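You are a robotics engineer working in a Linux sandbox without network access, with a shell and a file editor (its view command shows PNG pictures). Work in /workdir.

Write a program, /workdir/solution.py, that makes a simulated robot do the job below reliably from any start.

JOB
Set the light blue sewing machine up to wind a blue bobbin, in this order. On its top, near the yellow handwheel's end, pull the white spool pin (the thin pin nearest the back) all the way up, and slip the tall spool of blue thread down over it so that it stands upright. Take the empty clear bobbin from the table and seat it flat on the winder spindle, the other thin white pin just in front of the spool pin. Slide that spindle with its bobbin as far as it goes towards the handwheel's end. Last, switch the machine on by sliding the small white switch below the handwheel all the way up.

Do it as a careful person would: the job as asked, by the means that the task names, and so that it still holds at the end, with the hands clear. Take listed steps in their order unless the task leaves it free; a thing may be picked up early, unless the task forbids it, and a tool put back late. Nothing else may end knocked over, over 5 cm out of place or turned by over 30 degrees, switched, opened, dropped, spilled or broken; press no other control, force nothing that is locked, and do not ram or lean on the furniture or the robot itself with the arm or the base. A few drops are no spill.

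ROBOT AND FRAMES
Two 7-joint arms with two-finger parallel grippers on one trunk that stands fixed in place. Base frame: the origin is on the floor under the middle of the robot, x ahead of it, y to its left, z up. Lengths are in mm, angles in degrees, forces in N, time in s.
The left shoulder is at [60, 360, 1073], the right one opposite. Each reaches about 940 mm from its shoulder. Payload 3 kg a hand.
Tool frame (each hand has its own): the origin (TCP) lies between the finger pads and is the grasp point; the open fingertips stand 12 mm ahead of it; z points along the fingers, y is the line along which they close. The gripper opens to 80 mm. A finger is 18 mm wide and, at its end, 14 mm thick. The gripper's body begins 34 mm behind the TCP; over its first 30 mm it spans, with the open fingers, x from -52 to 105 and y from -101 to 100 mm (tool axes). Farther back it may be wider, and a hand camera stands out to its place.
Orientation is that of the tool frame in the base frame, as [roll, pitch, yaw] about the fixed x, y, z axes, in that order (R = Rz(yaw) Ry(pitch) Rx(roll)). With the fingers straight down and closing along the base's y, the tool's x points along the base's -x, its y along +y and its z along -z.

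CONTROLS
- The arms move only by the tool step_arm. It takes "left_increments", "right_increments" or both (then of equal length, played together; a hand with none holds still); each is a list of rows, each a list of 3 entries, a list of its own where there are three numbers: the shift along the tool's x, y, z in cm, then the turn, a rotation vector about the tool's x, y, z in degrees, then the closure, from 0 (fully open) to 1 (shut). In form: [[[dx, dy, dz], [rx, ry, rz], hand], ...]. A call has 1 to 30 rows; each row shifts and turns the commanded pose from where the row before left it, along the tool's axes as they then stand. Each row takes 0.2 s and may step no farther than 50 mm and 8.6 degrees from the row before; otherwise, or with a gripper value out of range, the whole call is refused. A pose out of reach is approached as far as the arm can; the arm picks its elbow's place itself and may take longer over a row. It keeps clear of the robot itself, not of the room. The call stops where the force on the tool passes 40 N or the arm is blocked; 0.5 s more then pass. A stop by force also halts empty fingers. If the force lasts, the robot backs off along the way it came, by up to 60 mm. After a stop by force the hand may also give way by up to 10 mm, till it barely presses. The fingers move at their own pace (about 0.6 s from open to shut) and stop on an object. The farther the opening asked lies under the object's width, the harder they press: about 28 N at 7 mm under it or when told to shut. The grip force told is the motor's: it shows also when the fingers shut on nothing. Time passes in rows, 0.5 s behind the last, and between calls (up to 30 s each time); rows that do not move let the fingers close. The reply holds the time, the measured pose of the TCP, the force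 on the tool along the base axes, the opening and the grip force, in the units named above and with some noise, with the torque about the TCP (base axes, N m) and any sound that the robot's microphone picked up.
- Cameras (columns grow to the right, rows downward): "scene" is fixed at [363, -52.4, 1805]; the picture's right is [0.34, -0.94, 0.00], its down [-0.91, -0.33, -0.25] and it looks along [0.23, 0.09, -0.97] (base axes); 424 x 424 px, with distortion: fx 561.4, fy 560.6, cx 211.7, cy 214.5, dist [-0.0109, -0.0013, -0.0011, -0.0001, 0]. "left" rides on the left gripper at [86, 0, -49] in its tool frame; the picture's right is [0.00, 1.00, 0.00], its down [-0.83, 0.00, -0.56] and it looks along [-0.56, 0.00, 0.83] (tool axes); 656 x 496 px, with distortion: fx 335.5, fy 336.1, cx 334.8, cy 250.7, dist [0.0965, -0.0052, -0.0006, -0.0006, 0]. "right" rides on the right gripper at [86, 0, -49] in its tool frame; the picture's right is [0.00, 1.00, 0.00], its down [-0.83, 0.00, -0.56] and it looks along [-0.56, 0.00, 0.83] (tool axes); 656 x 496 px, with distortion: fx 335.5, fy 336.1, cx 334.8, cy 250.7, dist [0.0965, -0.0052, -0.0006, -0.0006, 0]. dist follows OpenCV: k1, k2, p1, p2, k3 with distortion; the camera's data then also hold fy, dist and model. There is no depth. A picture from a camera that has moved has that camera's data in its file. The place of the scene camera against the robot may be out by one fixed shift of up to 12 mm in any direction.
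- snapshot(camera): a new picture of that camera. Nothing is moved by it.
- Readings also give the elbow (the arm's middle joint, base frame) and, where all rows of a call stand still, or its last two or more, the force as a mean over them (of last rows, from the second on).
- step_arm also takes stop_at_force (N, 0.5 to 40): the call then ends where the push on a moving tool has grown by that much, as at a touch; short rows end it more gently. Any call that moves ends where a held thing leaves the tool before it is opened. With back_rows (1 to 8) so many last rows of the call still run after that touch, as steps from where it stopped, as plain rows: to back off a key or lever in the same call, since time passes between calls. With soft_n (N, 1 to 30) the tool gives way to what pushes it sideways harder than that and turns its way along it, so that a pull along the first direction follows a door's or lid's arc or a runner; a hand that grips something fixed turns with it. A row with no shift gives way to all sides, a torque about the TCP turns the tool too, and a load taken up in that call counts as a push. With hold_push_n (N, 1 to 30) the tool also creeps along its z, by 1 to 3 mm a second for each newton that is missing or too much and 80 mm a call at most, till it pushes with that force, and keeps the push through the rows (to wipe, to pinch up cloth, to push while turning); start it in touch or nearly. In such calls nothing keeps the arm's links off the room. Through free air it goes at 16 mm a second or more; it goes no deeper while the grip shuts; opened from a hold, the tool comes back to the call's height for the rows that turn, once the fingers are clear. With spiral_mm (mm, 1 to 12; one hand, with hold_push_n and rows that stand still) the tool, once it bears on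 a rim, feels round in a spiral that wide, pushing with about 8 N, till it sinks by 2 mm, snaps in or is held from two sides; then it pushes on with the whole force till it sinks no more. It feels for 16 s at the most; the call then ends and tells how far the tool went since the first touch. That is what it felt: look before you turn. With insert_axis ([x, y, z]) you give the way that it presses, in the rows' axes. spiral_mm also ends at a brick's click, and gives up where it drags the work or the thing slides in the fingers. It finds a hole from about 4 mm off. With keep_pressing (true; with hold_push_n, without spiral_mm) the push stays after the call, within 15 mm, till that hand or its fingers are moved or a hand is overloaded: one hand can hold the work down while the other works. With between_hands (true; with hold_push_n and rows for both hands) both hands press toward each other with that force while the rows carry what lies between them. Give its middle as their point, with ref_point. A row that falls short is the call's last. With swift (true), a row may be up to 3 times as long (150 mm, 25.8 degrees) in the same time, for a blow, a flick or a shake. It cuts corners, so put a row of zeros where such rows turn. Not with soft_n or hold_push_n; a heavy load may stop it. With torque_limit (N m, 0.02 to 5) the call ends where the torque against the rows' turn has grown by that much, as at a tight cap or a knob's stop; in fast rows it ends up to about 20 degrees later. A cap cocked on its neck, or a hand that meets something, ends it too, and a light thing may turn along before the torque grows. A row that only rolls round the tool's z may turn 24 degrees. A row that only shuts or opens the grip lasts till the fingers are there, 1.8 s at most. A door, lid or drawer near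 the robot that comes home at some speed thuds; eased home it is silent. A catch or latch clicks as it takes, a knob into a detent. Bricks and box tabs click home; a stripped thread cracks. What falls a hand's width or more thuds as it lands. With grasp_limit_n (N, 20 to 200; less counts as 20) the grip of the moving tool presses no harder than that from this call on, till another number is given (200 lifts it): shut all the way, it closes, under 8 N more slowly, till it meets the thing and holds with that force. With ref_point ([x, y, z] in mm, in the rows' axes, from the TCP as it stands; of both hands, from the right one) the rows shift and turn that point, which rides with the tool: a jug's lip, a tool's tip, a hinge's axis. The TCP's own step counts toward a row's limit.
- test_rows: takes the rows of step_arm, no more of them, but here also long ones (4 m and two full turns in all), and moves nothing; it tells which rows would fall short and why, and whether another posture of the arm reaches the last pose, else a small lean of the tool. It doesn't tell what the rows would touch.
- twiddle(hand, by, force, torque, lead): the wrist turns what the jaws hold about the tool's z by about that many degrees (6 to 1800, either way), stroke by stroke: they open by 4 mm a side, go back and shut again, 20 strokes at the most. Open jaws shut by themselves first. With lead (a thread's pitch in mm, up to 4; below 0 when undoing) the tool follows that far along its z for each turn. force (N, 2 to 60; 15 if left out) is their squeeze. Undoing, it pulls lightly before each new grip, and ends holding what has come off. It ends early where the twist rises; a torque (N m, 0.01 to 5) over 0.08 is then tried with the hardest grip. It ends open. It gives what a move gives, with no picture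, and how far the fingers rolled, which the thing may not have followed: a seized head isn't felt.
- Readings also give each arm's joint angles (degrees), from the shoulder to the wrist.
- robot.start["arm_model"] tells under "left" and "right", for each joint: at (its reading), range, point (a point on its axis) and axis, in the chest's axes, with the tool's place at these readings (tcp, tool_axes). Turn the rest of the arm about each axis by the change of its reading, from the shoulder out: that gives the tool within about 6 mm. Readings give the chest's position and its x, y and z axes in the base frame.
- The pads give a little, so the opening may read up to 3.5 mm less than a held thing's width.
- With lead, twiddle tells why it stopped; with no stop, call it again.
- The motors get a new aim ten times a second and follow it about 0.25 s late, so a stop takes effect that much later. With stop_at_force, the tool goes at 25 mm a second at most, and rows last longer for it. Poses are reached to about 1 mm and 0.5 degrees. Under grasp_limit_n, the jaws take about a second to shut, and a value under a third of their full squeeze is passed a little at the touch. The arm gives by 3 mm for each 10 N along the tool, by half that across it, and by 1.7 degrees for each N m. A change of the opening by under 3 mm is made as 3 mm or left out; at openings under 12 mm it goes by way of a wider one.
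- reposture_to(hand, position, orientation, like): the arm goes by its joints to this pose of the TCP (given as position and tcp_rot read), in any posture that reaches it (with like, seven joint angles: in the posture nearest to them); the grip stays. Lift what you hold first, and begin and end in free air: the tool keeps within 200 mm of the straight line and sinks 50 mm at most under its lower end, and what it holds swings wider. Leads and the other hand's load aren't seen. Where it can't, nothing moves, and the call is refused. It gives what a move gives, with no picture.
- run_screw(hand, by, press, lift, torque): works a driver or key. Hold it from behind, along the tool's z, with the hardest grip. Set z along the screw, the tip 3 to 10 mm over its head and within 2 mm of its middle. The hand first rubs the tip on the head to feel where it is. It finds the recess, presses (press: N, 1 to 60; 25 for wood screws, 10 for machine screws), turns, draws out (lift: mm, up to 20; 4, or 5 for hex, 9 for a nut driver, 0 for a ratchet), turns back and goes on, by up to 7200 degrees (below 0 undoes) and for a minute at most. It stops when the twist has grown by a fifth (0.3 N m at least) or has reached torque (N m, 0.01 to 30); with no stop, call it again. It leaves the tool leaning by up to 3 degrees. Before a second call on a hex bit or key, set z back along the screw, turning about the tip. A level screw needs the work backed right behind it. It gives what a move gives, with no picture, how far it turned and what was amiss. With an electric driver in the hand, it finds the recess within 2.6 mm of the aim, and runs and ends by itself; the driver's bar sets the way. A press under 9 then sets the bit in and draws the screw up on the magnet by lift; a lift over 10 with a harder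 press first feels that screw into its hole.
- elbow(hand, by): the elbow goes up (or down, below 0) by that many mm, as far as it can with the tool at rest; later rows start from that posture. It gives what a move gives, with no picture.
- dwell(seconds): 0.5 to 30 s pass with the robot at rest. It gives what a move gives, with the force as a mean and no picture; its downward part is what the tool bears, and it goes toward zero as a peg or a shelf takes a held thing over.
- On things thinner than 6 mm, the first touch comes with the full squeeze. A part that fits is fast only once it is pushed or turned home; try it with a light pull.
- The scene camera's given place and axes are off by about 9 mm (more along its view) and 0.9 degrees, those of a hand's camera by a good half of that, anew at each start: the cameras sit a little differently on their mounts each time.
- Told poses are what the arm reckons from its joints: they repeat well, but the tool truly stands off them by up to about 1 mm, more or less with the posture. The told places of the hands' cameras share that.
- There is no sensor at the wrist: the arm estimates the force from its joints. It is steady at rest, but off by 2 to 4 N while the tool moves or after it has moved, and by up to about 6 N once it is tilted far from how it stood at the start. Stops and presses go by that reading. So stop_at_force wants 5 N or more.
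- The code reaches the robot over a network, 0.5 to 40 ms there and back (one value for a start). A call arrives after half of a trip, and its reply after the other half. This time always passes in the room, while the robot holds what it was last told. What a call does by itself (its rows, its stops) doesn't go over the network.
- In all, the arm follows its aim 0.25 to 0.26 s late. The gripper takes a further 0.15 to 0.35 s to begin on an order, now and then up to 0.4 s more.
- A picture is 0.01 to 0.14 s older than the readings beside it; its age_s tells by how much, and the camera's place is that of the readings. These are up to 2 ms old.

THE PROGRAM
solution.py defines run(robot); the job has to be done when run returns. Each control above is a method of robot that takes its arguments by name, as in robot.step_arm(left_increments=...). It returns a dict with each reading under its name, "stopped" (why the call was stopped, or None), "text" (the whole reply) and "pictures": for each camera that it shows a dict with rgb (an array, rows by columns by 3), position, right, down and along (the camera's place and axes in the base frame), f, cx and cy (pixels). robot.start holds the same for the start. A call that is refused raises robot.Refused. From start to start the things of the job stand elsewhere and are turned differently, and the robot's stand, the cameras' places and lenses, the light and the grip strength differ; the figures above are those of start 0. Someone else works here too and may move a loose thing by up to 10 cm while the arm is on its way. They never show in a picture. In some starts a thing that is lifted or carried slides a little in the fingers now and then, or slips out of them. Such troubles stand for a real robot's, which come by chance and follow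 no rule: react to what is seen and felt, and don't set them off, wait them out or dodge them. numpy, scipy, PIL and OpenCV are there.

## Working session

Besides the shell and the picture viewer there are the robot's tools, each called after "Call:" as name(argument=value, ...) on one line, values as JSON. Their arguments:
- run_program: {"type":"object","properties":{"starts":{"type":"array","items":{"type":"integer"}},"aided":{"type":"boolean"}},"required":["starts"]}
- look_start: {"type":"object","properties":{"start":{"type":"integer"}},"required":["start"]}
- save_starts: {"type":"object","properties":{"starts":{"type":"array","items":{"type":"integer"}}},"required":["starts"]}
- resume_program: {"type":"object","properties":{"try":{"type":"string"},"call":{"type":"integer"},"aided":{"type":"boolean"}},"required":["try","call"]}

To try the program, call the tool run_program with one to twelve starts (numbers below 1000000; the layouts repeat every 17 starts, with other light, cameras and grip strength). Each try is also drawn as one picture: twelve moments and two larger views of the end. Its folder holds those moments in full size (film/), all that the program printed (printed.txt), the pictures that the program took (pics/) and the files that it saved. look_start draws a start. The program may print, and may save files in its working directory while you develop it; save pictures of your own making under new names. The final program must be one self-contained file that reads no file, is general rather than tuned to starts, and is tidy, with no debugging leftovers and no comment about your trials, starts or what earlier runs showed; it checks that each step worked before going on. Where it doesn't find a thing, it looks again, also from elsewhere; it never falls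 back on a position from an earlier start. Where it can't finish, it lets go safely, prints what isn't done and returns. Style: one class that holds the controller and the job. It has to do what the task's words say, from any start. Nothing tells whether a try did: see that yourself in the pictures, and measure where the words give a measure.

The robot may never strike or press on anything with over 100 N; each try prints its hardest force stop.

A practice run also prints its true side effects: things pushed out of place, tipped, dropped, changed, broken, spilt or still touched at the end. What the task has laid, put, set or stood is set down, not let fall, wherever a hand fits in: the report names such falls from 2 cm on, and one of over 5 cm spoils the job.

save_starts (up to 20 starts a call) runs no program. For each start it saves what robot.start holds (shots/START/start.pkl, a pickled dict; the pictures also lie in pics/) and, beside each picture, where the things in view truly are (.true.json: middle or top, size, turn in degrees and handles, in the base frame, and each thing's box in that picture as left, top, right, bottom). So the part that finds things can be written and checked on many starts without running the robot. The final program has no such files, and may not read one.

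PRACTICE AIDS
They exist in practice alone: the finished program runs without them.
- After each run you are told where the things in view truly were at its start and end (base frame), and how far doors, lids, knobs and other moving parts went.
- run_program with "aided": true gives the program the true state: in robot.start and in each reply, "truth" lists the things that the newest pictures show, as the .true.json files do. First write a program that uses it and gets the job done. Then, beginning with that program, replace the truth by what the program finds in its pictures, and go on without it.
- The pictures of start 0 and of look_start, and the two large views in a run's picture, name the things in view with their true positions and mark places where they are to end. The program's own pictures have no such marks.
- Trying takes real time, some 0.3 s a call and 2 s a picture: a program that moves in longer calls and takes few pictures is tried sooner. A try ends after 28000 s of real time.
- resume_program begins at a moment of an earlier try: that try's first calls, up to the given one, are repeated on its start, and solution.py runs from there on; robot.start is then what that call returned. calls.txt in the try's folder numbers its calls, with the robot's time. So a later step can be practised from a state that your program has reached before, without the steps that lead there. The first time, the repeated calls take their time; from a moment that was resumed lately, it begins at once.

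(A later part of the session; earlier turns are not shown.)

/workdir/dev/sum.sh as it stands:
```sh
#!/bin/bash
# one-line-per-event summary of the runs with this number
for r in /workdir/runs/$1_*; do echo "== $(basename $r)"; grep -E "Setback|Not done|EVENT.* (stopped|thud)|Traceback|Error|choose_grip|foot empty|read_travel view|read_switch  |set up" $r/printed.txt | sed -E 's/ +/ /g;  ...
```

Call:
run_program(starts=[1,2,3,4])

```text
start 1: the program ran to its end; ended at 187 s after 149 calls; force stops 0; side effects: none; picture: runs/010_start1/film.png
truly, at the start (base frame, mm): spool pin middle [650.0, -217.0, 978.0], slid to -0.0 (shut 0.0, open 32.0); thread spool middle [638.0, 41.0, 772.0], turned -25.0 degrees; spool pin seat top [650.0, -217.0, 986.0], turned -180.0 degrees; empty bobbin middle [746.0, 101.0, 756.0], turned 38.0 degrees; winder spindle seat top [630.0, -194.0, 990.0], turned -180.0 degrees; power switch middle [587.0, -159.0, 853.0], slid to -0.0 (shut 0.0, open 10.0); winder spindle middle [630.0, -194.0, 995.0], turned to -0.0 degrees (shut 0.0, open 360.0); handwheel middle [580.0, -187.0, 940.0], turned to -0.0 degrees (shut 0.0, open 360.0); stitch dial middle [726.0, -130.0, 947.0], turned to 40.0 degrees (shut 0.0, open 280.0); sewing machine middle [727.0, -187.0, 875.0], turned -180.0 degrees; tension dial middle [783.0, -146.0, 954.0], turned to 80.0 degrees (shut 0.0, open 160.0); presser foot lever middle [799.0, -259.0, 885.0], turned to -0.0 degrees (shut 0.0, open 55.0); reverse lever middle [645.0, -137.0, 851.0], slid to -0.0 (shut 0.0, open 12.0); power plug middle [580.0, -207.0, 802.0], turned -90.0 degrees; pedal plug middle [582.0, -165.0, 809.0], turned -90.0 degrees
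truly, at the end (base frame, mm): spool pin middle [650.0, -217.0, 1010.0], slid to 31.9 (shut 0.0, open 32.0); thread spool middle [650.0, -217.0, 1008.0], turned -29.0 degrees; spool pin seat top [650.0, -217.0, 986.0], turned -180.0 degrees; empty bobbin middle [624.0, -193.0, 996.0], turned 0.0 degrees; winder spindle seat top [624.0, -194.0, 990.0], turned -180.0 degrees; power switch middle [587.0, -159.0, 863.0], slid to 10.0 (shut 0.0, open 10.0); winder spindle middle [624.0, -194.0, 995.0], turned to -0.4 degrees (shut 0.0, open 360.0); handwheel middle [580.0, -187.0, 940.0], turned to -0.0 degrees (shut 0.0, open 360.0); stitch dial middle [726.0, -130.0, 947.0], turned to 40.0 degrees (shut 0.0, open 280.0); power plug middle [580.0, -207.0, 802.0], turned -90.0 degrees; sewing machine middle [727.0, -186.0, 875.0], turned -180.0 degrees
truly, parts that move: spool pin slides from 0 (shut) to 32 (open) mm: -0 at the start, -0 to 32 on the way, 31.9 at the end; power switch slides from 0 (shut) to 10 (open) mm: -0 at the start, -0 to 10 on the way, 10 at the end; winder spindle turns from 0 (shut) to 360 (open) degrees: -0 at the start, -0.4 to 1.2 on the way, -0.4 at the end; handwheel turns from 0 (shut) to 360 (open) degrees: -0 at the start, -0 to -0 on the way, -0 at the end; stitch dial turns from 0 (shut) to 280 (open) degrees: 40 at the start, 40 to 40 on the way, 40 at the end; tension dial turns from 0 (shut) to 160 (open) degrees: 80 at the start, 80 to 80 on the way, 80 at the end; presser foot lever turns from 0 (shut) to 55 (open) degrees: -0 at the start, -0 to -0 on the way, -0 at the end; reverse lever slides from 0 (shut) to 12 (open) mm: -0 at the start, -0 to -0 on the way, -0 at the end
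.36] 8 1 h-20/t10.7 -> False | at [628.6, -193.6, 1005.1] F [0.4, 0.4, 1.8] gap 19.3 
      foot empty bobbin [0.24 0.24 3.45]
      fit measure_load pic 104 [ 0.22 -0.07  8.74 -0.21 -0.53  0.04] 0.74
105  127.4 open_to left 26 -> None | at [629.0, -193.5, 1003.2] F [0.1, 2.3, 1.2] gap 26.4 
      fit measure_machine pic 110 [ 649.53 -216.29  986.97    0.01    0.09    0.9 ] 0.77
      fit read_travel pic 110 [0.07] 0.74
110  131.8 read_travel view  20.90 -> 0.07 
      fit measure_machine pic 115 [ 650.36 -216.34  986.55    0.06   -0.03    1.11] 0.77
      fit measure_machine pic 120 [ 649.46 -215.22  986.52    0.06   -0.02    1.22] 0.77
123  150.5 feel right [ 628.97 -192.65 1009.82] 6 1 -> True | at [629.1, -192.6, 1013.5] F [0.5, 0.3, 1.5] gap 10.0 stopped in row 14
125  152.2 open_to right 0.00 -> None | at [628.8, -192.7, 1014.4] F [0.1, 0.4, 0.7] gap 4.2 
126 step_arm EVENT click stopped in row 18 (right hand): the force on the tool changed by as much as was asked; the commanded pose now lies on the row's line, as far along as the tool got
126  156.2 feel right [ 619.8  -192.89 1014.4 ] 7 0.50 -> True | at [622.8, -192.6, 1014.4] F [1.2, -0.4, 0.9] gap 4.2 stopped in row 18
127  157.2 open_to right 14.00 -> None | at [622.8, -192.6, 1014.4] F [1.2, -0.7, 0.7] gap 14.2 
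      fit measure_machine pic 131 [ 649.83 -215.83  986.83    0.12   -0.05    1.55] 0.70
      fit read_travel pic 131 [5.83] 0.64
131  162.2 read_travel view  6.00 -> 5.83 
      fit read_switch pic 135 [ 650.1  -215.49  985.45   -0.12] 0.92
135  168.7 read_switch  -> -0.12 
      fit read_switch pic 140 [ 649.69 -215.1   985.55   -0.23] 0.81
140  172.4 read_switch  -> -0.23 
141  174.6 feel right [ 573.   -134.84  840.76] 6 2 h2/t55.0 -> False | at [573.1, -134.8, 840.6] F [-0.3, -2.1, 1.4] gap 40.2 
142 step_arm EVENT click stopped in row 18 (right hand): the force on the tool changed by as much as was asked; the commanded pose now lies on the row's line, as far along as the tool got
142  178.6 feel right [ 573.03 -134.83  860.71] 8 1 -> True | at [573.4, -134.9, 854.5] F [0.3, -0.8, -1.6] gap 40.2 stopped in row 18
      fit read_switch pic 146 [ 649.98 -215.15  985.4    10.05] 0.91
146  182.1 read_switch  -> 10.05 
The machine is set up to wind the bobbin.
camera errors {'left': (array([-0.03, -4.07, 15.12,  0.02, -0.12,  0.13]), array([0.13, 0.09, 0.29, 0.03, 0.02, 0.08])), 'right': (array([ 0.08,  4.51, -4.29,  0.38, -0.03, -0.07]), array([0.13, 0.07, 0.1 , 0.03, 0.01, 0.11]))}

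start 2: the program ran to its end; ended at 187 s after 145 calls; force stops 0; side effects: none; picture: runs/010_start2/film.png
truly, at the start (base frame, mm): spool pin middle [650.0, -217.0, 978.0], slid to -0.0 (shut 0.0, open 32.0); thread spool middle [635.0, 50.0, 772.0], turned -180.0 degrees; spool pin seat top [650.0, -217.0, 986.0], turned -180.0 degrees; empty bobbin middle [747.0, 117.0, 756.0], turned -45.0 degrees; winder spindle seat top [630.0, -194.0, 990.0], turned -180.0 degrees; power switch middle [587.0, -159.0, 853.0], slid to -0.0 (shut 0.0, open 10.0); winder spindle middle [630.0, -194.0, 995.0], turned to -0.0 degrees (shut 0.0, open 360.0); handwheel middle [580.0, -187.0, 940.0], turned to -0.0 degrees (shut 0.0, open 360.0); stitch dial middle [726.0, -130.0, 947.0], turned to 40.0 degrees (shut 0.0, open 280.0); tension dial middle [783.0, -146.0, 954.0], turned to 80.0 degrees (shut 0.0, open 160.0); reverse lever middle [645.0, -137.0, 851.0], slid to -0.0 (shut 0.0, open 12.0); thread spool middle [575.0, 90.0, 772.0], turned 180.0 degrees; sewing machine middle [727.0, -187.0, 875.0], turned -180.0 degrees; pedal tread middle [509.0, -33.0, 772.0], turned to -0.0 degrees (shut 0.0, open 7.0)
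truly, at the end (base frame, mm): spool pin middle [650.0, -217.0, 1010.0], slid to 32.0 (shut 0.0, open 32.0); thread spool middle [650.0, -216.0, 1008.0], turned -149.0 degrees; spool pin seat top [650.0, -217.0, 986.0], turned 180.0 degrees; empty bobbin middle [624.0, -194.0, 996.0], turned -69.0 degrees; winder spindle seat top [624.0, -194.0, 990.0], turned 180.0 degrees; power switch middle [587.0, -159.0, 863.0], slid to 10.0 (shut 0.0, open 10.0); winder spindle middle [624.0, -194.0, 995.0], turned to 25.5 degrees (shut 0.0, open 360.0); handwheel middle [580.0, -187.0, 940.0], turned to 0.0 degrees (shut 0.0, open 360.0); stitch dial middle [726.0, -130.0, 947.0], turned to 40.0 degrees (shut 0.0, open 280.0); power plug middle [580.0, -207.0, 802.0], turned -90.0 degrees; sewing machine middle [727.0, -186.0, 875.0], turned 180.0 degrees
truly, parts that move: spool pin slides from 0 (shut) to 32 (open) mm: -0 at the start, -0 to 32 on the way, 32 at the end; power switch slides from 0 (shut) to 10 (open) mm: -0 at the start, -0 to 10 on the way, 10 at the end; winder spindle turns from 0 (shut) to 360 (open) degrees: -0 at the start, -0 to 25.5 on the way, 25.5 at the end; handwheel turns from 0 (shut) to 360 (open) degrees: -0 at the start, -0 to -0 on the way, 0 at the end; stitch dial turns from 0 (shut) to 280 (open) degrees: 40 at the start, 40 to 40 on the way, 40 at the end; tension dial turns from 0 (shut) to 160 (open) degrees: 80 at the start, 80 to 80 on the way, 80 at the end; reverse lever slides from 0 (shut) to 12 (open) mm: -0 at the start, -0 to -0 on the way, -0 at the end; pedal tread turns from 0 (shut) to 7 (open) degrees: -0 at the start, -0 to -0 on the way, -0 at the end
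8 1 h-20/t9.7 -> False | at [630.1, -194.1, 1004.2] F [-1.0, 1.6, 2.8] gap 19.4 
      foot empty bobbin [ 0.62 -0.24  3.51]
      fit measure_load pic 100 [ 0.85 -0.1   8.62 -0.21 -1.32 -0.07] 0.65
101  126.5 open_to left 26 -> None | at [630.0, -194.2, 1002.2] F [-0.5, 0.8, -0.3] gap 26.2 
      fit measure_machine pic 106 [ 649.5  -217.31  986.92   -0.1     0.03   -0.98] 0.77
      fit read_travel pic 106 [0.03] 0.72
106  130.9 read_travel view  20.90 -> 0.03 
      fit measure_machine pic 111 [ 650.06 -217.77  986.91    0.02   -0.02   -0.79] 0.77
      fit measure_machine pic 117 [ 651.22 -217.48  986.82    0.13   -0.02   -0.83] 0.77
119  149.7 feel right [ 631.56 -194.2  1010.12] 6 1 -> True | at [631.5, -193.7, 1014.0] F [-1.5, 2.2, -0.1] gap 8.6 stopped in row 14
121  151.5 open_to right 0.00 -> None | at [630.8, -194.7, 1015.0] F [-2.8, -0.1, -0.3] gap 4.0 
122 step_arm EVENT click stopped in row 19 (right hand): the force on the tool changed by as much as was asked; the commanded pose now lies on the row's line, as far along as the tool got
122  155.8 feel right [ 621.8  -194.57 1015.  ] 7 0.50 -> True | at [624.9, -194.9, 1014.9] F [0.3, 1.7, 0.0] gap 4.0 stopped in row 19
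123  156.9 open_to right 14.00 -> None | at [624.9, -194.8, 1014.9] F [0.1, 2.2, 0.1] gap 14.1 
      fit measure_machine pic 127 [ 650.37 -216.5   986.76    0.1     0.01    0.22] 0.76
      fit read_travel pic 127 [5.85] 0.71
127  162.0 read_travel view  6.00 -> 5.85 
      fit read_switch pic 131 [ 650.21 -216.26  985.86   -0.01] 0.92
131  168.4 read_switch  -> -0.01 
      fit read_switch pic 136 [ 649.84 -216.04  985.92   -0.32] 0.82
136  172.1 read_switch  -> -0.32 
137  174.3 feel right [ 575.02 -134.03  841.13] 6 2 h0/t55.0 -> False | at [575.3, -134.0, 841.1] F [0.2, 0.6, 1.0] gap 40.0 
138 step_arm EVENT click stopped in row 17 (right hand): the force on the tool changed by as much as was asked; the commanded pose now lies on the row's line, as far along as the tool got
138  178.1 feel right [ 575.11 -134.02  861.12] 8 1 -> True | at [575.0, -134.2, 854.1] F [-1.0, 1.1, -2.0] gap 40.0 stopped in row 17
      fit read_switch pic 142 [ 650.04 -216.3   985.54   10.03] 0.92
142  181.6 read_switch  -> 10.03 
The machine is set up to wind the bobbin.
camera errors {'left': (array([ 3.58,  1.96, -2.66,  0.09, -0.12,  0.22]), array([0.1 , 0.05, 0.04, 0.02, 0.04, 0.03])), 'right': (array([-4.6 , -4.43,  5.65, -0.07,  0.01,  0.35]), array([0.1 , 0.11, 0.15, 0.04, 0.02, 0.11]))}

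start 3: the program ran to its end; ended at 182 s after 144 calls; force stops 0; side effects: none; picture: runs/010_start3/film.png
truly, at the start (base frame, mm): spool pin middle [650.0, -167.0, 978.0], slid to -0.0 (shut 0.0, open 32.0); thread spool middle [618.0, 111.0, 772.0], turned -97.0 degrees; spool pin seat top [650.0, -167.0, 986.0], turned 180.0 degrees; empty bobbin middle [768.0, 159.0, 756.0], turned -176.0 degrees; winder spindle seat top [630.0, -144.0, 990.0], turned 180.0 degrees; power switch middle [587.0, -109.0, 853.0], slid to -0.0 (shut 0.0, open 10.0); winder spindle middle [630.0, -144.0, 995.0], turned to -0.0 degrees (shut 0.0, open 360.0); handwheel middle [580.0, -137.0, 940.0], turned to -0.0 degrees (shut 0.0, open 360.0); stitch dial middle [726.0, -81.0, 947.0], turned to 40.0 degrees (shut 0.0, open 280.0); sewing machine middle [727.0, -137.0, 875.0], turned 180.0 degrees; power plug middle [580.0, -157.0, 802.0], turned -90.0 degrees; reverse lever middle [644.0, -87.0, 851.0], slid to -0.0 (shut 0.0, open 12.0); pedal plug middle [582.0, -115.0, 809.0], turned -90.0 degrees; pedal tread middle [509.0, 17.0, 772.0], turned to -0.0 degrees (shut 0.0, open 7.0); thread spool middle [575.0, 140.0, 772.0], turned 180.0 degrees; presser foot lever middle [799.0, -209.0, 885.0], turned to -0.0 degrees (shut 0.0, open 55.0)
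truly, at the end (base frame, mm): thread spool middle [650.0, -167.0, 1008.0], turned -120.0 degrees; spool pin seat top [649.0, -166.0, 986.0], turned -179.0 degrees; empty bobbin middle [623.0, -144.0, 996.0], turned 168.0 degrees; winder spindle seat top [623.0, -144.0, 990.0], turned -179.0 degrees; power switch middle [585.0, -110.0, 863.0], slid to 10.0 (shut 0.0, open 10.0); winder spindle middle [623.0, -144.0, 995.0], turned to -1.6 degrees (shut 0.0, open 360.0); handwheel middle [579.0, -138.0, 940.0], turned to -0.0 degrees (shut 0.0, open 360.0); button dish middle [340.0, 340.0, 760.0], turned 180.0 degrees
truly, parts that move: spool pin slides from 0 (shut) to 32 (open) mm: -0 at the start, -0 to 32 on the way, 31.9 at the end; power switch slides from 0 (shut) to 10 (open) mm: -0 at the start, -0 to 10 on the way, 10 at the end; winder spindle turns from 0 (shut) to 360 (open) degrees: -0 at the start, -1.6 to 0.9 on the way, -1.6 at the end; handwheel turns from 0 (shut) to 360 (open) degrees: -0 at the start, -0 to -0 on the way, -0 at the end; stitch dial turns from 0 (shut) to 280 (open) degrees: 40 at the start, 40 to 40 on the way, 40 at the end; reverse lever slides from 0 (shut) to 12 (open) mm: -0 at the start, -0 to -0 on the way, -0 at the end; pedal tread turns from 0 (shut) to 7 (open) degrees: -0 at the start, -0 to -0 on the way, -0 at the end; presser foot lever turns from 0 (shut) to 55 (open) degrees: -0 at the start, -0 to -0 on the way, -0 at the end
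 1001.12] 8 1 h-20/t0.4 -> False | at [629.7, -143.5, 1002.6] F [-0.7, 1.6, 3.7] gap 19.2 
      foot empty bobbin [ 0.65 -0.39  3.18]
      fit measure_load pic 101 [-0.51 -0.22  7.88 -0.14  0.01 -0.04] 0.82
102  122.9 open_to left 26 -> None | at [629.6, -143.8, 1000.6] F [-0.3, 0.6, 0.4] gap 26.3 
      fit measure_machine pic 107 [ 649.93 -167.09  985.33   -0.19    0.27   -0.71] 0.76
      fit read_travel pic 107 [0.02] 0.71
107  127.3 read_travel view  20.90 -> 0.02 
      fit measure_machine pic 112 [ 650.26 -168.13  985.41   -0.13    0.16   -0.64] 0.77
      fit measure_machine pic 118 [ 649.42 -167.61  985.64   -0.12    0.07   -0.73] 0.78
120  146.9 feel right [ 629.71 -144.36 1008.94] 6 1 -> True | at [630.1, -144.2, 1013.8] F [-0.7, -0.5, 2.3] gap 9.6 stopped in row 13
122  148.5 open_to right 0.00 -> None | at [629.9, -144.1, 1014.9] F [-0.1, 1.4, 0.8] gap 3.4 
123 step_arm EVENT click stopped in row 18 (right hand): the force on the tool changed by as much as was asked; the commanded pose now lies on the row's line, as far along as the tool got
123  152.6 feel right [ 620.9  -143.98 1014.9 ] 7 0.50 -> True | at [623.1, -143.7, 1014.9] F [-2.2, 2.6, 1.4] gap 3.9 stopped in row 18
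124  153.7 open_to right 14.00 -> None | at [623.4, -144.7, 1014.9] F [-0.5, 0.7, 0.9] gap 13.8 
      fit measure_machine pic 128 [ 649.52 -166.91  985.87   -0.1     0.15    0.54] 0.75
      fit read_travel pic 128 [5.96] 0.70
128  158.8 read_travel view  6.00 -> 5.96 
      fit read_switch pic 132 [ 649.37 -167.18  986.21   -0.12] 0.92
132  165.1 read_switch  -> -0.12 
      fit read_switch pic 135 [ 649.   -166.93  986.84   -0.58] 0.82
135  168.0 read_switch  -> -0.58 
136  170.2 feel right [573.74 -85.34 842.05] 6 2 h1/t55.0 -> False | at [573.8, -85.2, 842.0] F [0.5, 2.9, 0.9] gap 40.0 
137 step_arm EVENT click stopped in row 15 (right hand): the force on the tool changed by as much as was asked; the commanded pose now lies on the row's line, as far along as the tool got
137  173.8 feel right [573.75 -85.3  862.04] 8 1 -> True | at [573.3, -85.3, 853.4] F [0.4, 3.3, -0.9] gap 40.0 stopped in row 15
      fit read_switch pic 141 [ 648.86 -167.28  986.11   10.01] 0.92
141  177.2 read_switch  -> 10.01 
The machine is set up to wind the bobbin.
camera errors {'left': (array([ 3.7 , -3.87, -2.55, -0.15, -0.24,  0.15]), array([0.15, 0.12, 0.07, 0.08, 0.01, 0.04])), 'right': (array([-5.2 , -1.54,  5.33,  0.05,  0.  ,  0.15]), array([0.17, 0.25, 0.09, 0.02, 0.01, 0.07]))}

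start 4: the program ran to its end; ended at 279 s after 207 calls; force stops 0; side effects: none; picture: runs/010_start4/film.png
truly, at the start (base frame, mm): spool pin middle [650.0, -167.0, 978.0], slid to -0.0 (shut 0.0, open 32.0); thread spool middle [635.0, 100.0, 772.0], turned -180.0 degrees; spool pin seat top [650.0, -167.0, 986.0], turned -180.0 degrees; empty bobbin middle [754.0, 131.0, 756.0], turned -52.0 degrees; winder spindle seat top [630.0, -144.0, 990.0], turned -180.0 degrees; power switch middle [587.0, -109.0, 853.0], slid to -0.0 (shut 0.0, open 10.0); winder spindle middle [630.0, -144.0, 995.0], turned to -0.0 degrees (shut 0.0, open 360.0); handwheel middle [580.0, -137.0, 940.0], turned to -0.0 degrees (shut 0.0, open 360.0); stitch dial middle [726.0, -80.0, 947.0], turned to 40.0 degrees (shut 0.0, open 280.0); tension dial middle [783.0, -96.0, 954.0], turned to 80.0 degrees (shut 0.0, open 160.0); reverse lever middle [645.0, -87.0, 851.0], slid to -0.0 (shut 0.0, open 12.0); sewing machine middle [727.0, -137.0, 875.0], turned -180.0 degrees; power plug middle [580.0, -157.0, 802.0], turned -90.0 degrees; thread spool middle [575.0, 140.0, 772.0], turned 180.0 degrees; pedal plug middle [582.0, -115.0, 809.0], turned -90.0 degrees; thread spool middle [700.0, 75.0, 772.0], turned -180.0 degrees
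truly, at the end (base frame, mm): thread spool middle [651.0, -167.0, 1008.0], turned 169.0 degrees; spool pin seat top [650.0, -167.0, 986.0], turned -180.0 degrees; empty bobbin middle [624.0, -144.0, 996.0], turned -79.0 degrees; winder spindle seat top [624.0, -144.0, 990.0], turned -180.0 degrees; power switch middle [587.0, -109.0, 863.0], slid to 10.0 (shut 0.0, open 10.0); winder spindle middle [624.0, -144.0, 995.0], turned to -1.0 degrees (shut 0.0, open 360.0); handwheel middle [580.0, -137.0, 940.0], turned to 0.0 degrees (shut 0.0, open 360.0); button dish middle [340.0, 340.0, 760.0], turned -180.0 degrees
truly, parts that move: spool pin slides from 0 (shut) to 32 (open) mm: -0 at the start, -0 to 32 on the way, 31.9 at the end; power switch slides from 0 (shut) to 10 (open) mm: -0 at the start, -0 to 10 on the way, 10 at the end; winder spindle turns from 0 (shut) to 360 (open) degrees: -0 at the start, -1 to 0.1 on the way, -1 at the end; handwheel turns from 0 (shut) to 360 (open) degrees: -0 at the start, -0 to -0 on the way, 0 at the end; stitch dial turns from 0 (shut) to 280 (open) degrees: 40 at the start, 40 to 40 on the way, 40 at the end; tension dial turns from 0 (shut) to 160 (open) degrees: 80 at the start, 80 to 80 on the way, 80 at the end; reverse lever slides from 0 (shut) to 12 (open) mm: -0 at the start, -0 to -0 on the way, -0 at the end; presser foot lever turns from 0 (shut) to 55 (open) degrees: -0 at the start, -0 to -0 on the way, -0 at the end
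21 1000.72] 8 1 h-20/t0.4 -> False | at [629.5, -144.3, 1002.8] F [0.1, 0.1, 3.5] gap 19.6 
      foot empty bobbin [-0.1  -0.02  3.78]
      fit measure_load pic 163 [-0.13  0.08  7.41 -0.09 -0.1  -0.06] 0.82
164  218.4 open_to left 26 -> None | at [629.4, -144.2, 1000.7] F [-0.3, -0.6, -0.1] gap 25.6 
      fit measure_machine pic 169 [ 649.8  -166.97  985.72    0.02    0.15    0.54] 0.74
      fit read_travel pic 169 [0.06] 0.71
169  222.8 read_travel view  20.90 -> 0.06 
      fit measure_machine pic 174 [ 650.62 -166.8   985.5     0.02    0.1     0.63] 0.79
      fit measure_machine pic 179 [ 649.47 -166.35  985.37    0.05    0.03    0.64] 0.78
181  241.8 feel right [ 629.21 -143.57 1008.67] 6 1 -> True | at [629.6, -143.2, 1013.2] F [1.9, 0.5, 0.4] gap 10.1 stopped in row 13
183  243.4 open_to right 0.00 -> None | at [629.4, -143.5, 1014.2] F [-0.8, 1.0, -0.4] gap 4.2 
184 step_arm EVENT click stopped in row 16 (right hand): the force on the tool changed by as much as was asked; the commanded pose now lies on the row's line, as far along as the tool got
184  247.2 feel right [ 620.4 -143.6 1014.2] 7 0.50 -> True | at [623.6, -143.3, 1014.4] F [1.2, 0.5, 0.0] gap 4.2 stopped in row 16
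185  248.3 open_to right 14.00 -> None | at [623.6, -143.4, 1014.4] F [1.2, -0.3, -0.3] gap 14.1 
      fit measure_machine pic 189 [ 650.32 -166.13  985.76    0.16   -0.01    0.99] 0.75
      fit read_travel pic 189 [5.86] 0.68
189  253.3 read_travel view  6.00 -> 5.86 
      fit read_switch pic 193 [ 650.32 -165.99  985.61   -0.1 ] 0.93
193  259.3 read_switch  -> -0.10 
      fit read_switch pic 198 [ 649.78 -166.03  985.26   -0.44] 0.83
198  263.7 read_switch  -> -0.44 
199  265.9 feel right [573.87 -85.03 840.47] 6 2 h1/t55.0 -> False | at [573.9, -85.4, 840.4] F [1.5, 2.0, 0.1] gap 40.1 
200 step_arm EVENT click stopped in row 18 (right hand): the force on the tool changed by as much as was asked; the commanded pose now lies on the row's line, as far along as the tool got
200  270.0 feel right [573.88 -85.14 860.45] 8 1 -> True | at [573.0, -85.1, 854.7] F [-0.1, 3.2, -3.3] gap 40.1 stopped in row 18
      fit read_switch pic 204 [ 649.89 -165.86  985.38    9.86] 0.92
204  273.5 read_switch  -> 9.86 
The machine is set up to wind the bobbin.
camera errors {'left': (array([ 0.48, -2.94,  1.49,  0.13, -0.16,  0.14]), array([0.21, 0.18, 0.16, 0.03, 0.04, 0.06])), 'right': (array([-3.92, -0.37, -1.83,  0.19, -0.  , -0.34]), array([0.15, 0.13, 0.13, 0.05, 0.01, 0.13]))}
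```

```bash
cd /workdir && dev/sum.sh 010
```

```text
== 010_start1
trav 32.00 -> 0.04 |trav 32.00 -> 32.09 |grip blue spool [637.25 40.66 771.66] 5 others 20 -> (-30 20) |trav 32.00 -> 31.94 |grip empty bobbin [743.79 100.59 757.12] 13 others 10 -> (15 10) | f [ 0.37 0.18 16.75]| f [ 0.2 -0.02 10.85]| f [0.24 0.24 3.45]|trav 20.90 -> 0.07 |126 step_arm EVENT click stopped in row 18 (right hand): the force on the tool changed by as much as was asked; the commanded pose now lies on the row's line, as far alon|trav 6.00 -> 5.83 |sw -> -0.12 |sw -> -0.23 |142 step_arm EVENT click stopped in row 18 (right hand): the force on the tool changed by as much as was asked; the commanded pose now lies on the row's line, as far alon|sw -> 10.05 |The machine is set up to wind the bobbin.|
== 010_start2
trav 32.00 -> 0.02 |trav 32.00 -> 32.12 |grip blue spool [634.3 50.06 771.89] 4 others 20 -> (-65 20) |trav 32.00 -> 31.79 |grip empty bobbin [743.56 116.68 756.65] 3 others 9 -> (10 9) | f [ 0.55 -0.05 17.21]| f [ 0.58 -0.15 10.71]| f [ 0.62 -0.24 3.51]|trav 20.90 -> 0.03 |122 step_arm EVENT click stopped in row 19 (right hand): the force on the tool changed by as much as was asked; the commanded pose now lies on the row's line, as far alon|trav 6.00 -> 5.85 |sw -> -0.01 |sw -> -0.32 |138 step_arm EVENT click stopped in row 17 (right hand): the force on the tool changed by as much as was asked; the commanded pose now lies on the row's line, as far alon|sw -> 10.03 |The machine is set up to wind the bobbin.|
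== 010_start3
trav 32.00 -> 0.01 |trav 32.00 -> 32.06 |grip blue spool [618.24 111.91 771.74] 4 others 11 -> (-10 11) |trav 32.00 -> 31.97 |grip empty bobbin [767.61 159.88 755.39] 3 others 0 -> (-5 0) | f [-0.07 -0. 20.18]| f [ 0.62 0.04 16.08]| f [ 0.66 -0.2 10.37]| f [ 0.65 -0.39 3.18]|trav 20.90 -> 0.02 |123 step_arm EVENT click stopped in row 18 (right hand): the force on the tool changed by as much as was asked; the commanded pose now lies on the row's line, as far alon|trav 6.00 -> 5.96 |sw -> -0.12 |sw -> -0.58 |137 step_arm EVENT click stopped in row 15 (right hand): the force on the tool changed by as much as was asked; the commanded pose now lies on the row's line, as far alon|sw -> 10.01 |The machine is set up to wind the bobbin.|
== 010_start4
trav 32.00 -> -0.03 |trav 32.00 -> 32.13 |grip blue spool [633.93 99.66 771.41] 2 others 11 -> (-25 11) |trav 32.00 -> 32.24 |grip empty bobbin [751.67 130.64 755.87] 10 others 0 -> (5 0) |Setback: the hand met something on its way to the empty bobbin|grip empty bobbin [751.97 130.78 755.87] 10 others 0 -> (5 0) |Setback: the hand met something on its way to the empty bobbin|grip empty bobbin [751.92 131.1 755.88] 10 others 0 -> (5 0) |Setback: the hand met something on its way to the empty bobbin|grip empty bobbin [750.65 131.23 755.87] 4 others 0 -> (5 0) | f [ 0.16 -0.17 16.98]| f [ 0.06 0.13 10.58]| f [-0.1 -0.02 3.78]|trav 20.90 -> 0.06 |184 step_arm EVENT click stopped in row 16 (right hand): the force on the tool changed by as much as was asked; the commanded pose now lies on the row's line, as far alon|trav 6.00 -> 5.86 |sw -> -0.10 |sw -> -0.44 |200 step_arm EVENT click stopped in row 18 (right hand): the force on the tool changed by as much as was asked; the commanded pose now lies on the row's line, as far alon|sw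 -> 9.86 |The machine is set up to wind the bobbin.|
```

```bash
cd /workdir; ls; ls dev runs; cat dev/p1_vision.py
```

```text
dev
pics
runs
shots
solution.py
start0
dev:
a.png
b.png
base.py
e1.py
e2.py
e3.py
e4.py
eyes.pkl
eyes2.pkl
geo.py
geo2.py
geo3.py
m0.png
m1.png
mk.sh
mont.py
mont2.py
off.py
p1_vision.py
p2_job.py
p3_debug.py
show.py
sum.sh
t_cal.py
t_col.py
t_dim.py
t_held.py
t_mach.py
t_things.py
vis.py
x1.py
zoom.py

runs:
002_start0
003_start0
004_start0
005_start1
005_start11
005_start9
006_start0
007_start0
008_start0
009_start0
010_start1
010_start2
010_start3
010_start4
"""Sets a sewing machine up to wind a blue bobbin.

Every thing is found by laying a model of its outline over a hand camera's picture.
The right hand works the machine's controls, the left hand brings the spool and the bobbin.
Lengths are in mm, angles in degrees, forces in N.
"""
from collections import namedtuple
from itertools import product
from types import SimpleNamespace

import cv2
import numpy as np
from scipy.spatial.transform import Rotation

UP = np.array([0.0, 0.0, 1.0])

# The machine's frame: origin at the spool pin's foot, x away from the handwheel, y to the front.
MACHINE_HEIGHT = 236.0
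MACHINE_CORNERS = np.array([[-80.0, -50.0], [215.0, 95.0]])
PIN_TOP, PIN_TRAVEL = 12.3, 32.0
SPINDLE = np.array([-20.0, 23.0, 0.0])
SPINDLE_SEAT, SPINDLE_TOP, WINDER_TRAVEL = 3.7, 20.9, 6.0
STOPPER = np.array([-45.0, 16.1, 0.0])
SWITCH = np.array([-57.2, 57.3, -133.3])
SWITCH_TRAVEL = 10.0
SPOOL_RADIUS, SPOOL_HEIGHT = 13.0, 44.0
BOBBIN_RADIUS, BOBBIN_HEIGHT = 10.05, 11.6

# The arm and its hand.
SHOULDERS = {"left": np.array([60.0, 360.0, 1073.0]), "right": np.array([60.0, -360.0, 1073.0])}
PARKED = np.array([380.0, 0.0, 120.0])
CAMERA = np.array([86.0, 0.0, -49.0])
FINGER_TIP, FINGER_HALF_WIDTH, FULL_GAP = 12.0, 9.0, 80.0
WRIST_BEHIND, WRIST_ASIDE, EASY_STRETCH = 207.0, 88.0, 697.0

# An ink is the mix of red, green and blue that rises across an outline, from inside to outside.
DARK = (0.33, 0.33, 0.33)
BRIGHT = (-0.33, -0.33, -0.33)
WHITE_ON_BLUE = (-1.0, 0.0, 1.0)
CLEAR = (-0.6, 0.0, -0.4)
LABEL = (-0.5, -0.5, 1.0)
THREAD = (0.6, 0.6, -0.4)
ANY = (0.0, 0.0, 0.0)

# A convex piece of a model. One with no ink isn't looked for; a solid one hides those listed later.
Part = namedtuple("Part", "points ink solid", defaults=(None, True))
Outline = namedtuple("Outline", "index first second share pixels normals")


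# ---------------------------------------------------------------- geometry

def turn(rotation_vector):
    return cv2.Rodrigues(np.radians(np.asarray(rotation_vector, float)))[0]


def tool_axes(heading, tilt=0.0):
    """Fingers down and leaning towards the heading, with the camera behind them."""
    return turn(heading * UP) @ turn([0, 180 - tilt, 0])


def bearing(vector):
    return np.degrees(np.arctan2(vector[1], vector[0]))


def lathe(foot, *profile):
    """Points of a body turned about the upright through foot, from (radius, height) pairs."""
    angles = np.linspace(0, 2 * np.pi, 40, endpoint=False)
    ring = np.c_[np.cos(angles), np.sin(angles), np.zeros_like(angles)]
    return np.vstack([foot + radius * ring + height * UP for radius, height in profile])


def box(xs, ys, zs):
    return np.array(list(product(xs, ys, zs)), float)


def placed(parts, origin, axes=np.eye(3)):
    return [part._replace(points=part.points @ axes.T + origin) for part in parts]


# ---------------------------------------------------------------- models

def finger_parts(gap):
    """The side of the fingertips that faces the camera, in the tool frame."""
    parts = []
    for side in (-1, 1):
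        inner, pad, seam, outer = side * (gap / 2 + np.array([-1.0, 2.6, 9.2, 13.8]))
        parts += [Part(box([8.6], [inner, pad], [-8, 12])),
                  Part(box([8.6], [inner, outer], [-9, -5.8])),
                  Part(box([8.6], [seam + side * 3.5, outer + side], [-9, 12])),
                  Part(box([8.6], [inner, seam], [-6.5, 9.85]), DARK, False),
                  Part(box([8.6], [seam, outer], [-6.5, 9.85]), ANY, False)]
    return parts


def finger_covers(gap):
    """What the fingers hide of the picture, in the tool frame."""
    covers = []
    for side in (-1, 1):
        covers.append(box([-9, 9], side * (gap / 2 + np.array([1.8, 14])), [-7, 10.3]))
        covers.append(np.vstack([box([-9, 9], side * (gap / 2 + np.array([9, 16])), [-6]),
                                 box([-11, 11], side * (gap / 2 + np.array([16, 27])), [-34])]))
    return covers


def stopper_parts():
    return [Part(lathe(STOPPER, (6.3, 6.8), (7.47, 8), (7.47, 11.4), (6.3, 12.6)), WHITE_ON_BLUE),
            Part(lathe(STOPPER, (3.4, 0), (3.4, 6.8)))]


def spindle_parts(slide=0.0):
    foot = SPINDLE - [slide, 0, 0]
    return [Part(lathe(foot, (2.7, 3.4), (2.7, SPINDLE_TOP - 1), (1.7, SPINDLE_TOP)), WHITE_ON_BLUE),
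            Part(lathe(foot, (5.97, 2.8), (5.97, 3.4)), WHITE_ON_BLUE)]


def pin_parts(lift=0.0):
    top = PIN_TOP + lift
    return [Part(lathe(0, (2.7, top - 7.7), (2.7, top - 1), (1.7, top)), WHITE_ON_BLUE),
            Part(lathe(0, (2.25, 0), (2.25, top - 7.7)), WHITE_ON_BLUE),
            Part(lathe(0, (5.87, 0.1)), DARK)]


def pin_tip_parts(lift):
    """The pin's tip as it shows in the spool's dark hole."""
    return [Part(lathe(0, (2.7, PIN_TOP + lift - 1), (1.7, PIN_TOP + lift)), BRIGHT)]


def switch_parts(travel=0.0):
    knob = box([-6.4, 0], [-5, 5], [travel - 5, travel + 5])
    plate = box([0], [-8, 8], [-9.1, 18.9])
    return [Part(knob + SWITCH, BRIGHT), Part(plate + SWITCH, DARK)]


def spool_parts():
    """A spool about its middle, with the end that is seen at +z."""
    end, neck = SPOOL_HEIGHT / 2, SPOOL_HEIGHT / 2 - 2.6
    return [Part(lathe(0, (4, end)), DARK, False),
            Part(lathe(0, (11, end)), LABEL, False),
            Part(lathe(0, (12.95, neck), (12.95, end - 0.2)), ANY),
            Part(lathe(0, (12, -neck), (12, neck)), THREAD),
            Part(lathe(0, (12.95, 0.2 - end), (12.95, -neck)), ANY)]


def bobbin_parts():
    """A bobbin about its middle: two flanges that can be seen through."""
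    return [Part(lathe(0, (BOBBIN_RADIUS, side * 4.75), (BOBBIN_RADIUS, side * 5.3)), CLEAR, False)
            for side in (1, -1)]


def loaded_spindle_parts(slide=0.0, raised=0.0):
    """The spindle's tip, and the bobbin on it, raised by so much off its seat."""
    seat = SPINDLE + [-slide, 0, SPINDLE_SEAT]
    top = SPINDLE_TOP - SPINDLE_SEAT
    return ([Part(lathe(seat, (2.7, BOBBIN_HEIGHT + 1), (2.7, top - 1), (1.7, top)), ANY, False)]
            + placed(bobbin_parts(), seat + (BOBBIN_HEIGHT / 2 + raised) * UP))


def hand_points(gap):
    """The underside of the hand, in the tool frame."""
    across = np.arange(-102, 103, 12)
    fingers = np.outer([-1, 1], gap / 2 + np.array([0, 7, 14])).ravel()
    return np.vstack([box([-9, 0, 9], fingers, [FINGER_TIP]),
                      box([-11, 11], [-gap / 2 - 26, gap / 2 + 26], [-22]),
                      box([-23, 0, 23], across, [-34]), box([-32, 32], across, [-70]),
                      box([-52, -38], [-17, 0, 17], [-36]),
                      box([72, 90], [-17, 0, 17], [-45]), box([107], [-17, 0, 17], [-58]),
                      lathe(0, (55, -120), (60, -200))])


# ---------------------------------------------------------------- pictures

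def make_view(picture):
    axes = np.array([picture["right"], picture["down"], picture["along"]], float).T
    left, _, right = np.linalg.svd(axes)
    lens = np.array([[picture["f"], 0, picture["cx"]],
                     [0, picture.get("fy", picture["f"]), picture["cy"]], [0, 0, 1]], float)
    return SimpleNamespace(eye=np.array(picture["position"], float), axes=left @ right, lens=lens,
                           dist=np.array(picture.get("dist", np.zeros(5)), float),
                           rgb=cv2.GaussianBlur(np.asarray(picture["rgb"], np.float32), (0, 0), 0.7),
                           fields={}, covers=[])


def project(view, points):
    local = (points - view.eye) @ view.axes
    x, y = (local[..., k] / np.maximum(local[..., 2], 1) for k in (0, 1))
    k1, k2, p1, p2, k3 = view.dist
    r2 = np.minimum(x * x + y * y, 4)
    gain = 1 + r2 * (k1 + r2 * (k2 + r2 * k3))
    bent = np.stack([x * gain + 2 * p1 * x * y + p2 * (r2 + 2 * x * x),
                     y * gain + 2 * p2 * x * y + p1 * (r2 + 2 * y * y)], -1)
    return bent * np.diag(view.lens)[:2] + view.lens[:2, 2]


def onto_plane(view, pixel, point, normal=UP):
    """Where the ray through a pixel meets a plane."""
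    flat = cv2.undistortPointsIter(np.array(pixel, float).reshape(1, 1, 2), view.lens, view.dist,
                                   None, None, (cv2.TERM_CRITERIA_COUNT, 20, 0))
    ray = view.axes @ np.append(flat.ravel(), 1)
    return view.eye + ray * ((point - view.eye) @ normal) / (ray @ normal)


def in_picture(view, pixels, margin=4):
    size = np.array(view.rgb.shape[1::-1])
    return np.all((pixels > margin) & (pixels < size - margin), -1)


def sample(image, pixels):
    grid = np.asarray(pixels, np.float32).reshape(-1, pixels.shape[-2], 2)
    values = cv2.remap(image, grid, None, cv2.INTER_CUBIC, borderMode=cv2.BORDER_REPLICATE)
    return values.reshape(*pixels.shape[:-1], -1)


def hull_of(pixels):
    """Corner indices and outward side normals of the convex hull."""
    corners = cv2.convexHull(pixels.astype(np.float32), returnPoints=False)[:, 0]
    sides = pixels[np.roll(corners, -1)] - pixels[corners]
    lengths = np.maximum(np.linalg.norm(sides, axis=1), 1e-9)
    return corners, lengths, np.c_[sides[:, 1], -sides[:, 0]] / lengths[:, None]


def outlines(view, parts):
    """Points every two pixels along the visible outline of each inked part."""
    covers, found = [], []
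    for index, part in enumerate([Part(points) for points in view.covers] + parts, -len(view.covers)):
        uv = project(view, part.points)
        corners, lengths, normals = hull_of(uv)
        if part.ink:
            ends = np.cumsum(lengths)
            steps = np.arange(1, ends[-1], max(2, ends[-1] / 300))
            side = np.searchsorted(ends, steps)
            share = (1 - (ends[side] - steps) / lengths[side])[:, None]
            first, second = corners[side], np.roll(corners, -1)[side]
            pixels = uv[first] + share * (uv[second] - uv[first])
            seen = in_picture(view, pixels)
            for cover_normals, offsets in covers:
                seen &= (pixels @ cover_normals.T - offsets).max(1) > 1.5
            if seen.any():
                found.append(Outline(index, *(a[seen] for a in (first, second, share, pixels, normals[side]))))
        if part.solid:
            covers.append((normals, (uv[corners] * normals).sum(1)))
    return found


def direction_field(view, ink):
    """Direction of the picture's edges, of length near 1 at any clear edge (doubled angles for ANY)."""
    if ink not in view.fields:
        smooth = cv2.GaussianBlur(view.rgb, (0, 0), 1.0)
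        gx, gy = (cv2.Sobel(smooth, cv2.CV_32F, *order, scale=1 / 8) for order in ((1, 0), (0, 1)))
        if ink == ANY:
            field = np.dstack([(gx * gx - gy * gy).mean(2), (2 * gx * gy).mean(2)])
            field /= ((gx * gx + gy * gy).mean(2) + 6)[..., None]
        else:
            field = np.dstack([gx @ np.float32(ink), gy @ np.float32(ink)])
            field /= np.linalg.norm(field, axis=2, keepdims=True) + 1.5
        view.fields[ink] = field
    return view.fields[ink]


def agreement(view, parts, radius=0):
    """How well the outline suits the picture (1 at best), for each shift of up to radius pixels."""
    size = 2 * radius + 1
    total, count = np.zeros((size, size), np.float32), 0
    for line in outlines(view, parts):
        ink, (nx, ny) = parts[line.index].ink, line.normals.T
        wanted = np.c_[nx * nx - ny * ny, 2 * nx * ny] if ink == ANY else line.normals
        spots = np.round(line.pixels).astype(int)
        low, high = spots.min(0), spots.max(0) + 1
        stencil = np.zeros((*(high - low)[::-1], 2), np.float32)
        np.add.at(stencil, tuple((spots - low).T[::-1]), wanted)
        field = cv2.copyMakeBorder(direction_field(view, ink), *[radius] * 4, cv2.BORDER_CONSTANT)
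        window = field[low[1]:high[1] + 2 * radius, low[0]:high[0] + 2 * radius]
        total += cv2.matchTemplate(window, stencil, cv2.TM_CCORR)
        count += len(spots)
    return total / max(count, 25)


def score(view, parts):
    return float(agreement(view, parts)[0, 0])


def best_shift(view, parts, anchor, within, normal=UP):
    """Score and length of the shift along a plane that lays the parts best on the picture."""
    radius = int(np.ceil(within * view.lens[0, 0] / max((anchor - view.eye) @ view.axes[:, 2], 50)))
    _, value, _, spot = cv2.minMaxLoc(agreement(view, parts, radius))
    return value, onto_plane(view, project(view, anchor) + spot - radius, anchor, normal) - anchor


def candidates(view, parts, centre, extent, most, tile=30):
    """The likeliest places of the parts' origin on the level square round centre, best first."""
    found = []
    for offset in box(*[np.arange(-extent, extent + 1, tile)] * 2, [0]):
        spot = centre + offset
        anchor = spot + parts[0].points.mean(0)
        if in_picture(view, project(view, anchor), 0):
            value, shift = best_shift(view, placed(parts, spot), anchor, 0.65 * tile)
            found.append((value, spot + shift))
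    places = []
    for _, spot in sorted(found, key=lambda item: -item[0]):
        if len(places) < most and all(np.linalg.norm(spot - other) > 8 for other in places):
            places.append(spot)
    return places


def edge_offsets(view, line, ink, reach):
    """Distance along each normal to the strongest edge within reach, and whether there is one."""
    steps = np.arange(-reach - 1, reach + 1.1, 0.5)
    rays = line.pixels[:, None] + line.normals[:, None] * steps[:, None]
    along = line.normals[:, None, ::-1] * [1, -1]
    profile = sum(sample(view.rgb, rays + k * along) for k in (-1, 0, 1)) / 3
    slope = profile[:, 2:] - profile[:, :-2]
    slope = np.sqrt((slope ** 2).mean(2)) if ink == ANY else slope @ ink
    before, middle, after, steps = slope[:, :-2], slope[:, 1:-1], slope[:, 2:], steps[2:-2]
    peaks = np.where((middle >= before) & (middle > after), middle, 0)
    best = np.arange(len(peaks)), np.argmax(peaks * np.exp(-0.5 * (steps / reach) ** 2), 1)
    bend = np.minimum(before[best] - 2 * middle[best] + after[best], -1e-6)
    return steps[best[1]] + 0.25 * (before[best] - after[best]) / bend, peaks[best] > 2


def fit(view, model, guess, spread, reaches=(5, 3, 2, 1.5)):
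    """The parameters near the guess that put the model's outline on the edges, and their score."""
    guess, spread = np.array(guess, float), np.array(spread, float)
    values = guess.copy()
    for reach in reaches:
        parts = model(values)
        lines = outlines(view, parts)
        if not lines:
            return guess, 0.0
        edges = [edge_offsets(view, line, parts[line.index].ink, reach) for line in lines]
        offsets, valid = (np.concatenate(column) for column in zip(*edges))

        def advance(trial):
            moved, shifts = model(trial), []
            for line in lines:
                uv = project(view, moved[line.index].points)
                pixels = uv[line.first] + line.share * (uv[line.second] - uv[line.first])
                shifts.append(((pixels - line.pixels) * line.normals).sum(1))
            return np.concatenate(shifts)

        slopes = np.stack([advance(values + 0.01 * unit) / 0.01 for unit in np.eye(len(values))], 1)
        step = np.zeros_like(values)
        for width in (1.0, 0.5, 0.3, 0.3):
            weights = valid / (1 + ((offsets - slopes @ step) / (width * reach)) ** 2)
            step = np.linalg.solve(slopes.T @ (slopes * weights[:, None]) + np.diag(spread ** -2),
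                                   slopes.T @ (weights * offsets) + (guess - values) / spread ** 2)
        values += step
    return values, score(view, model(values))
```

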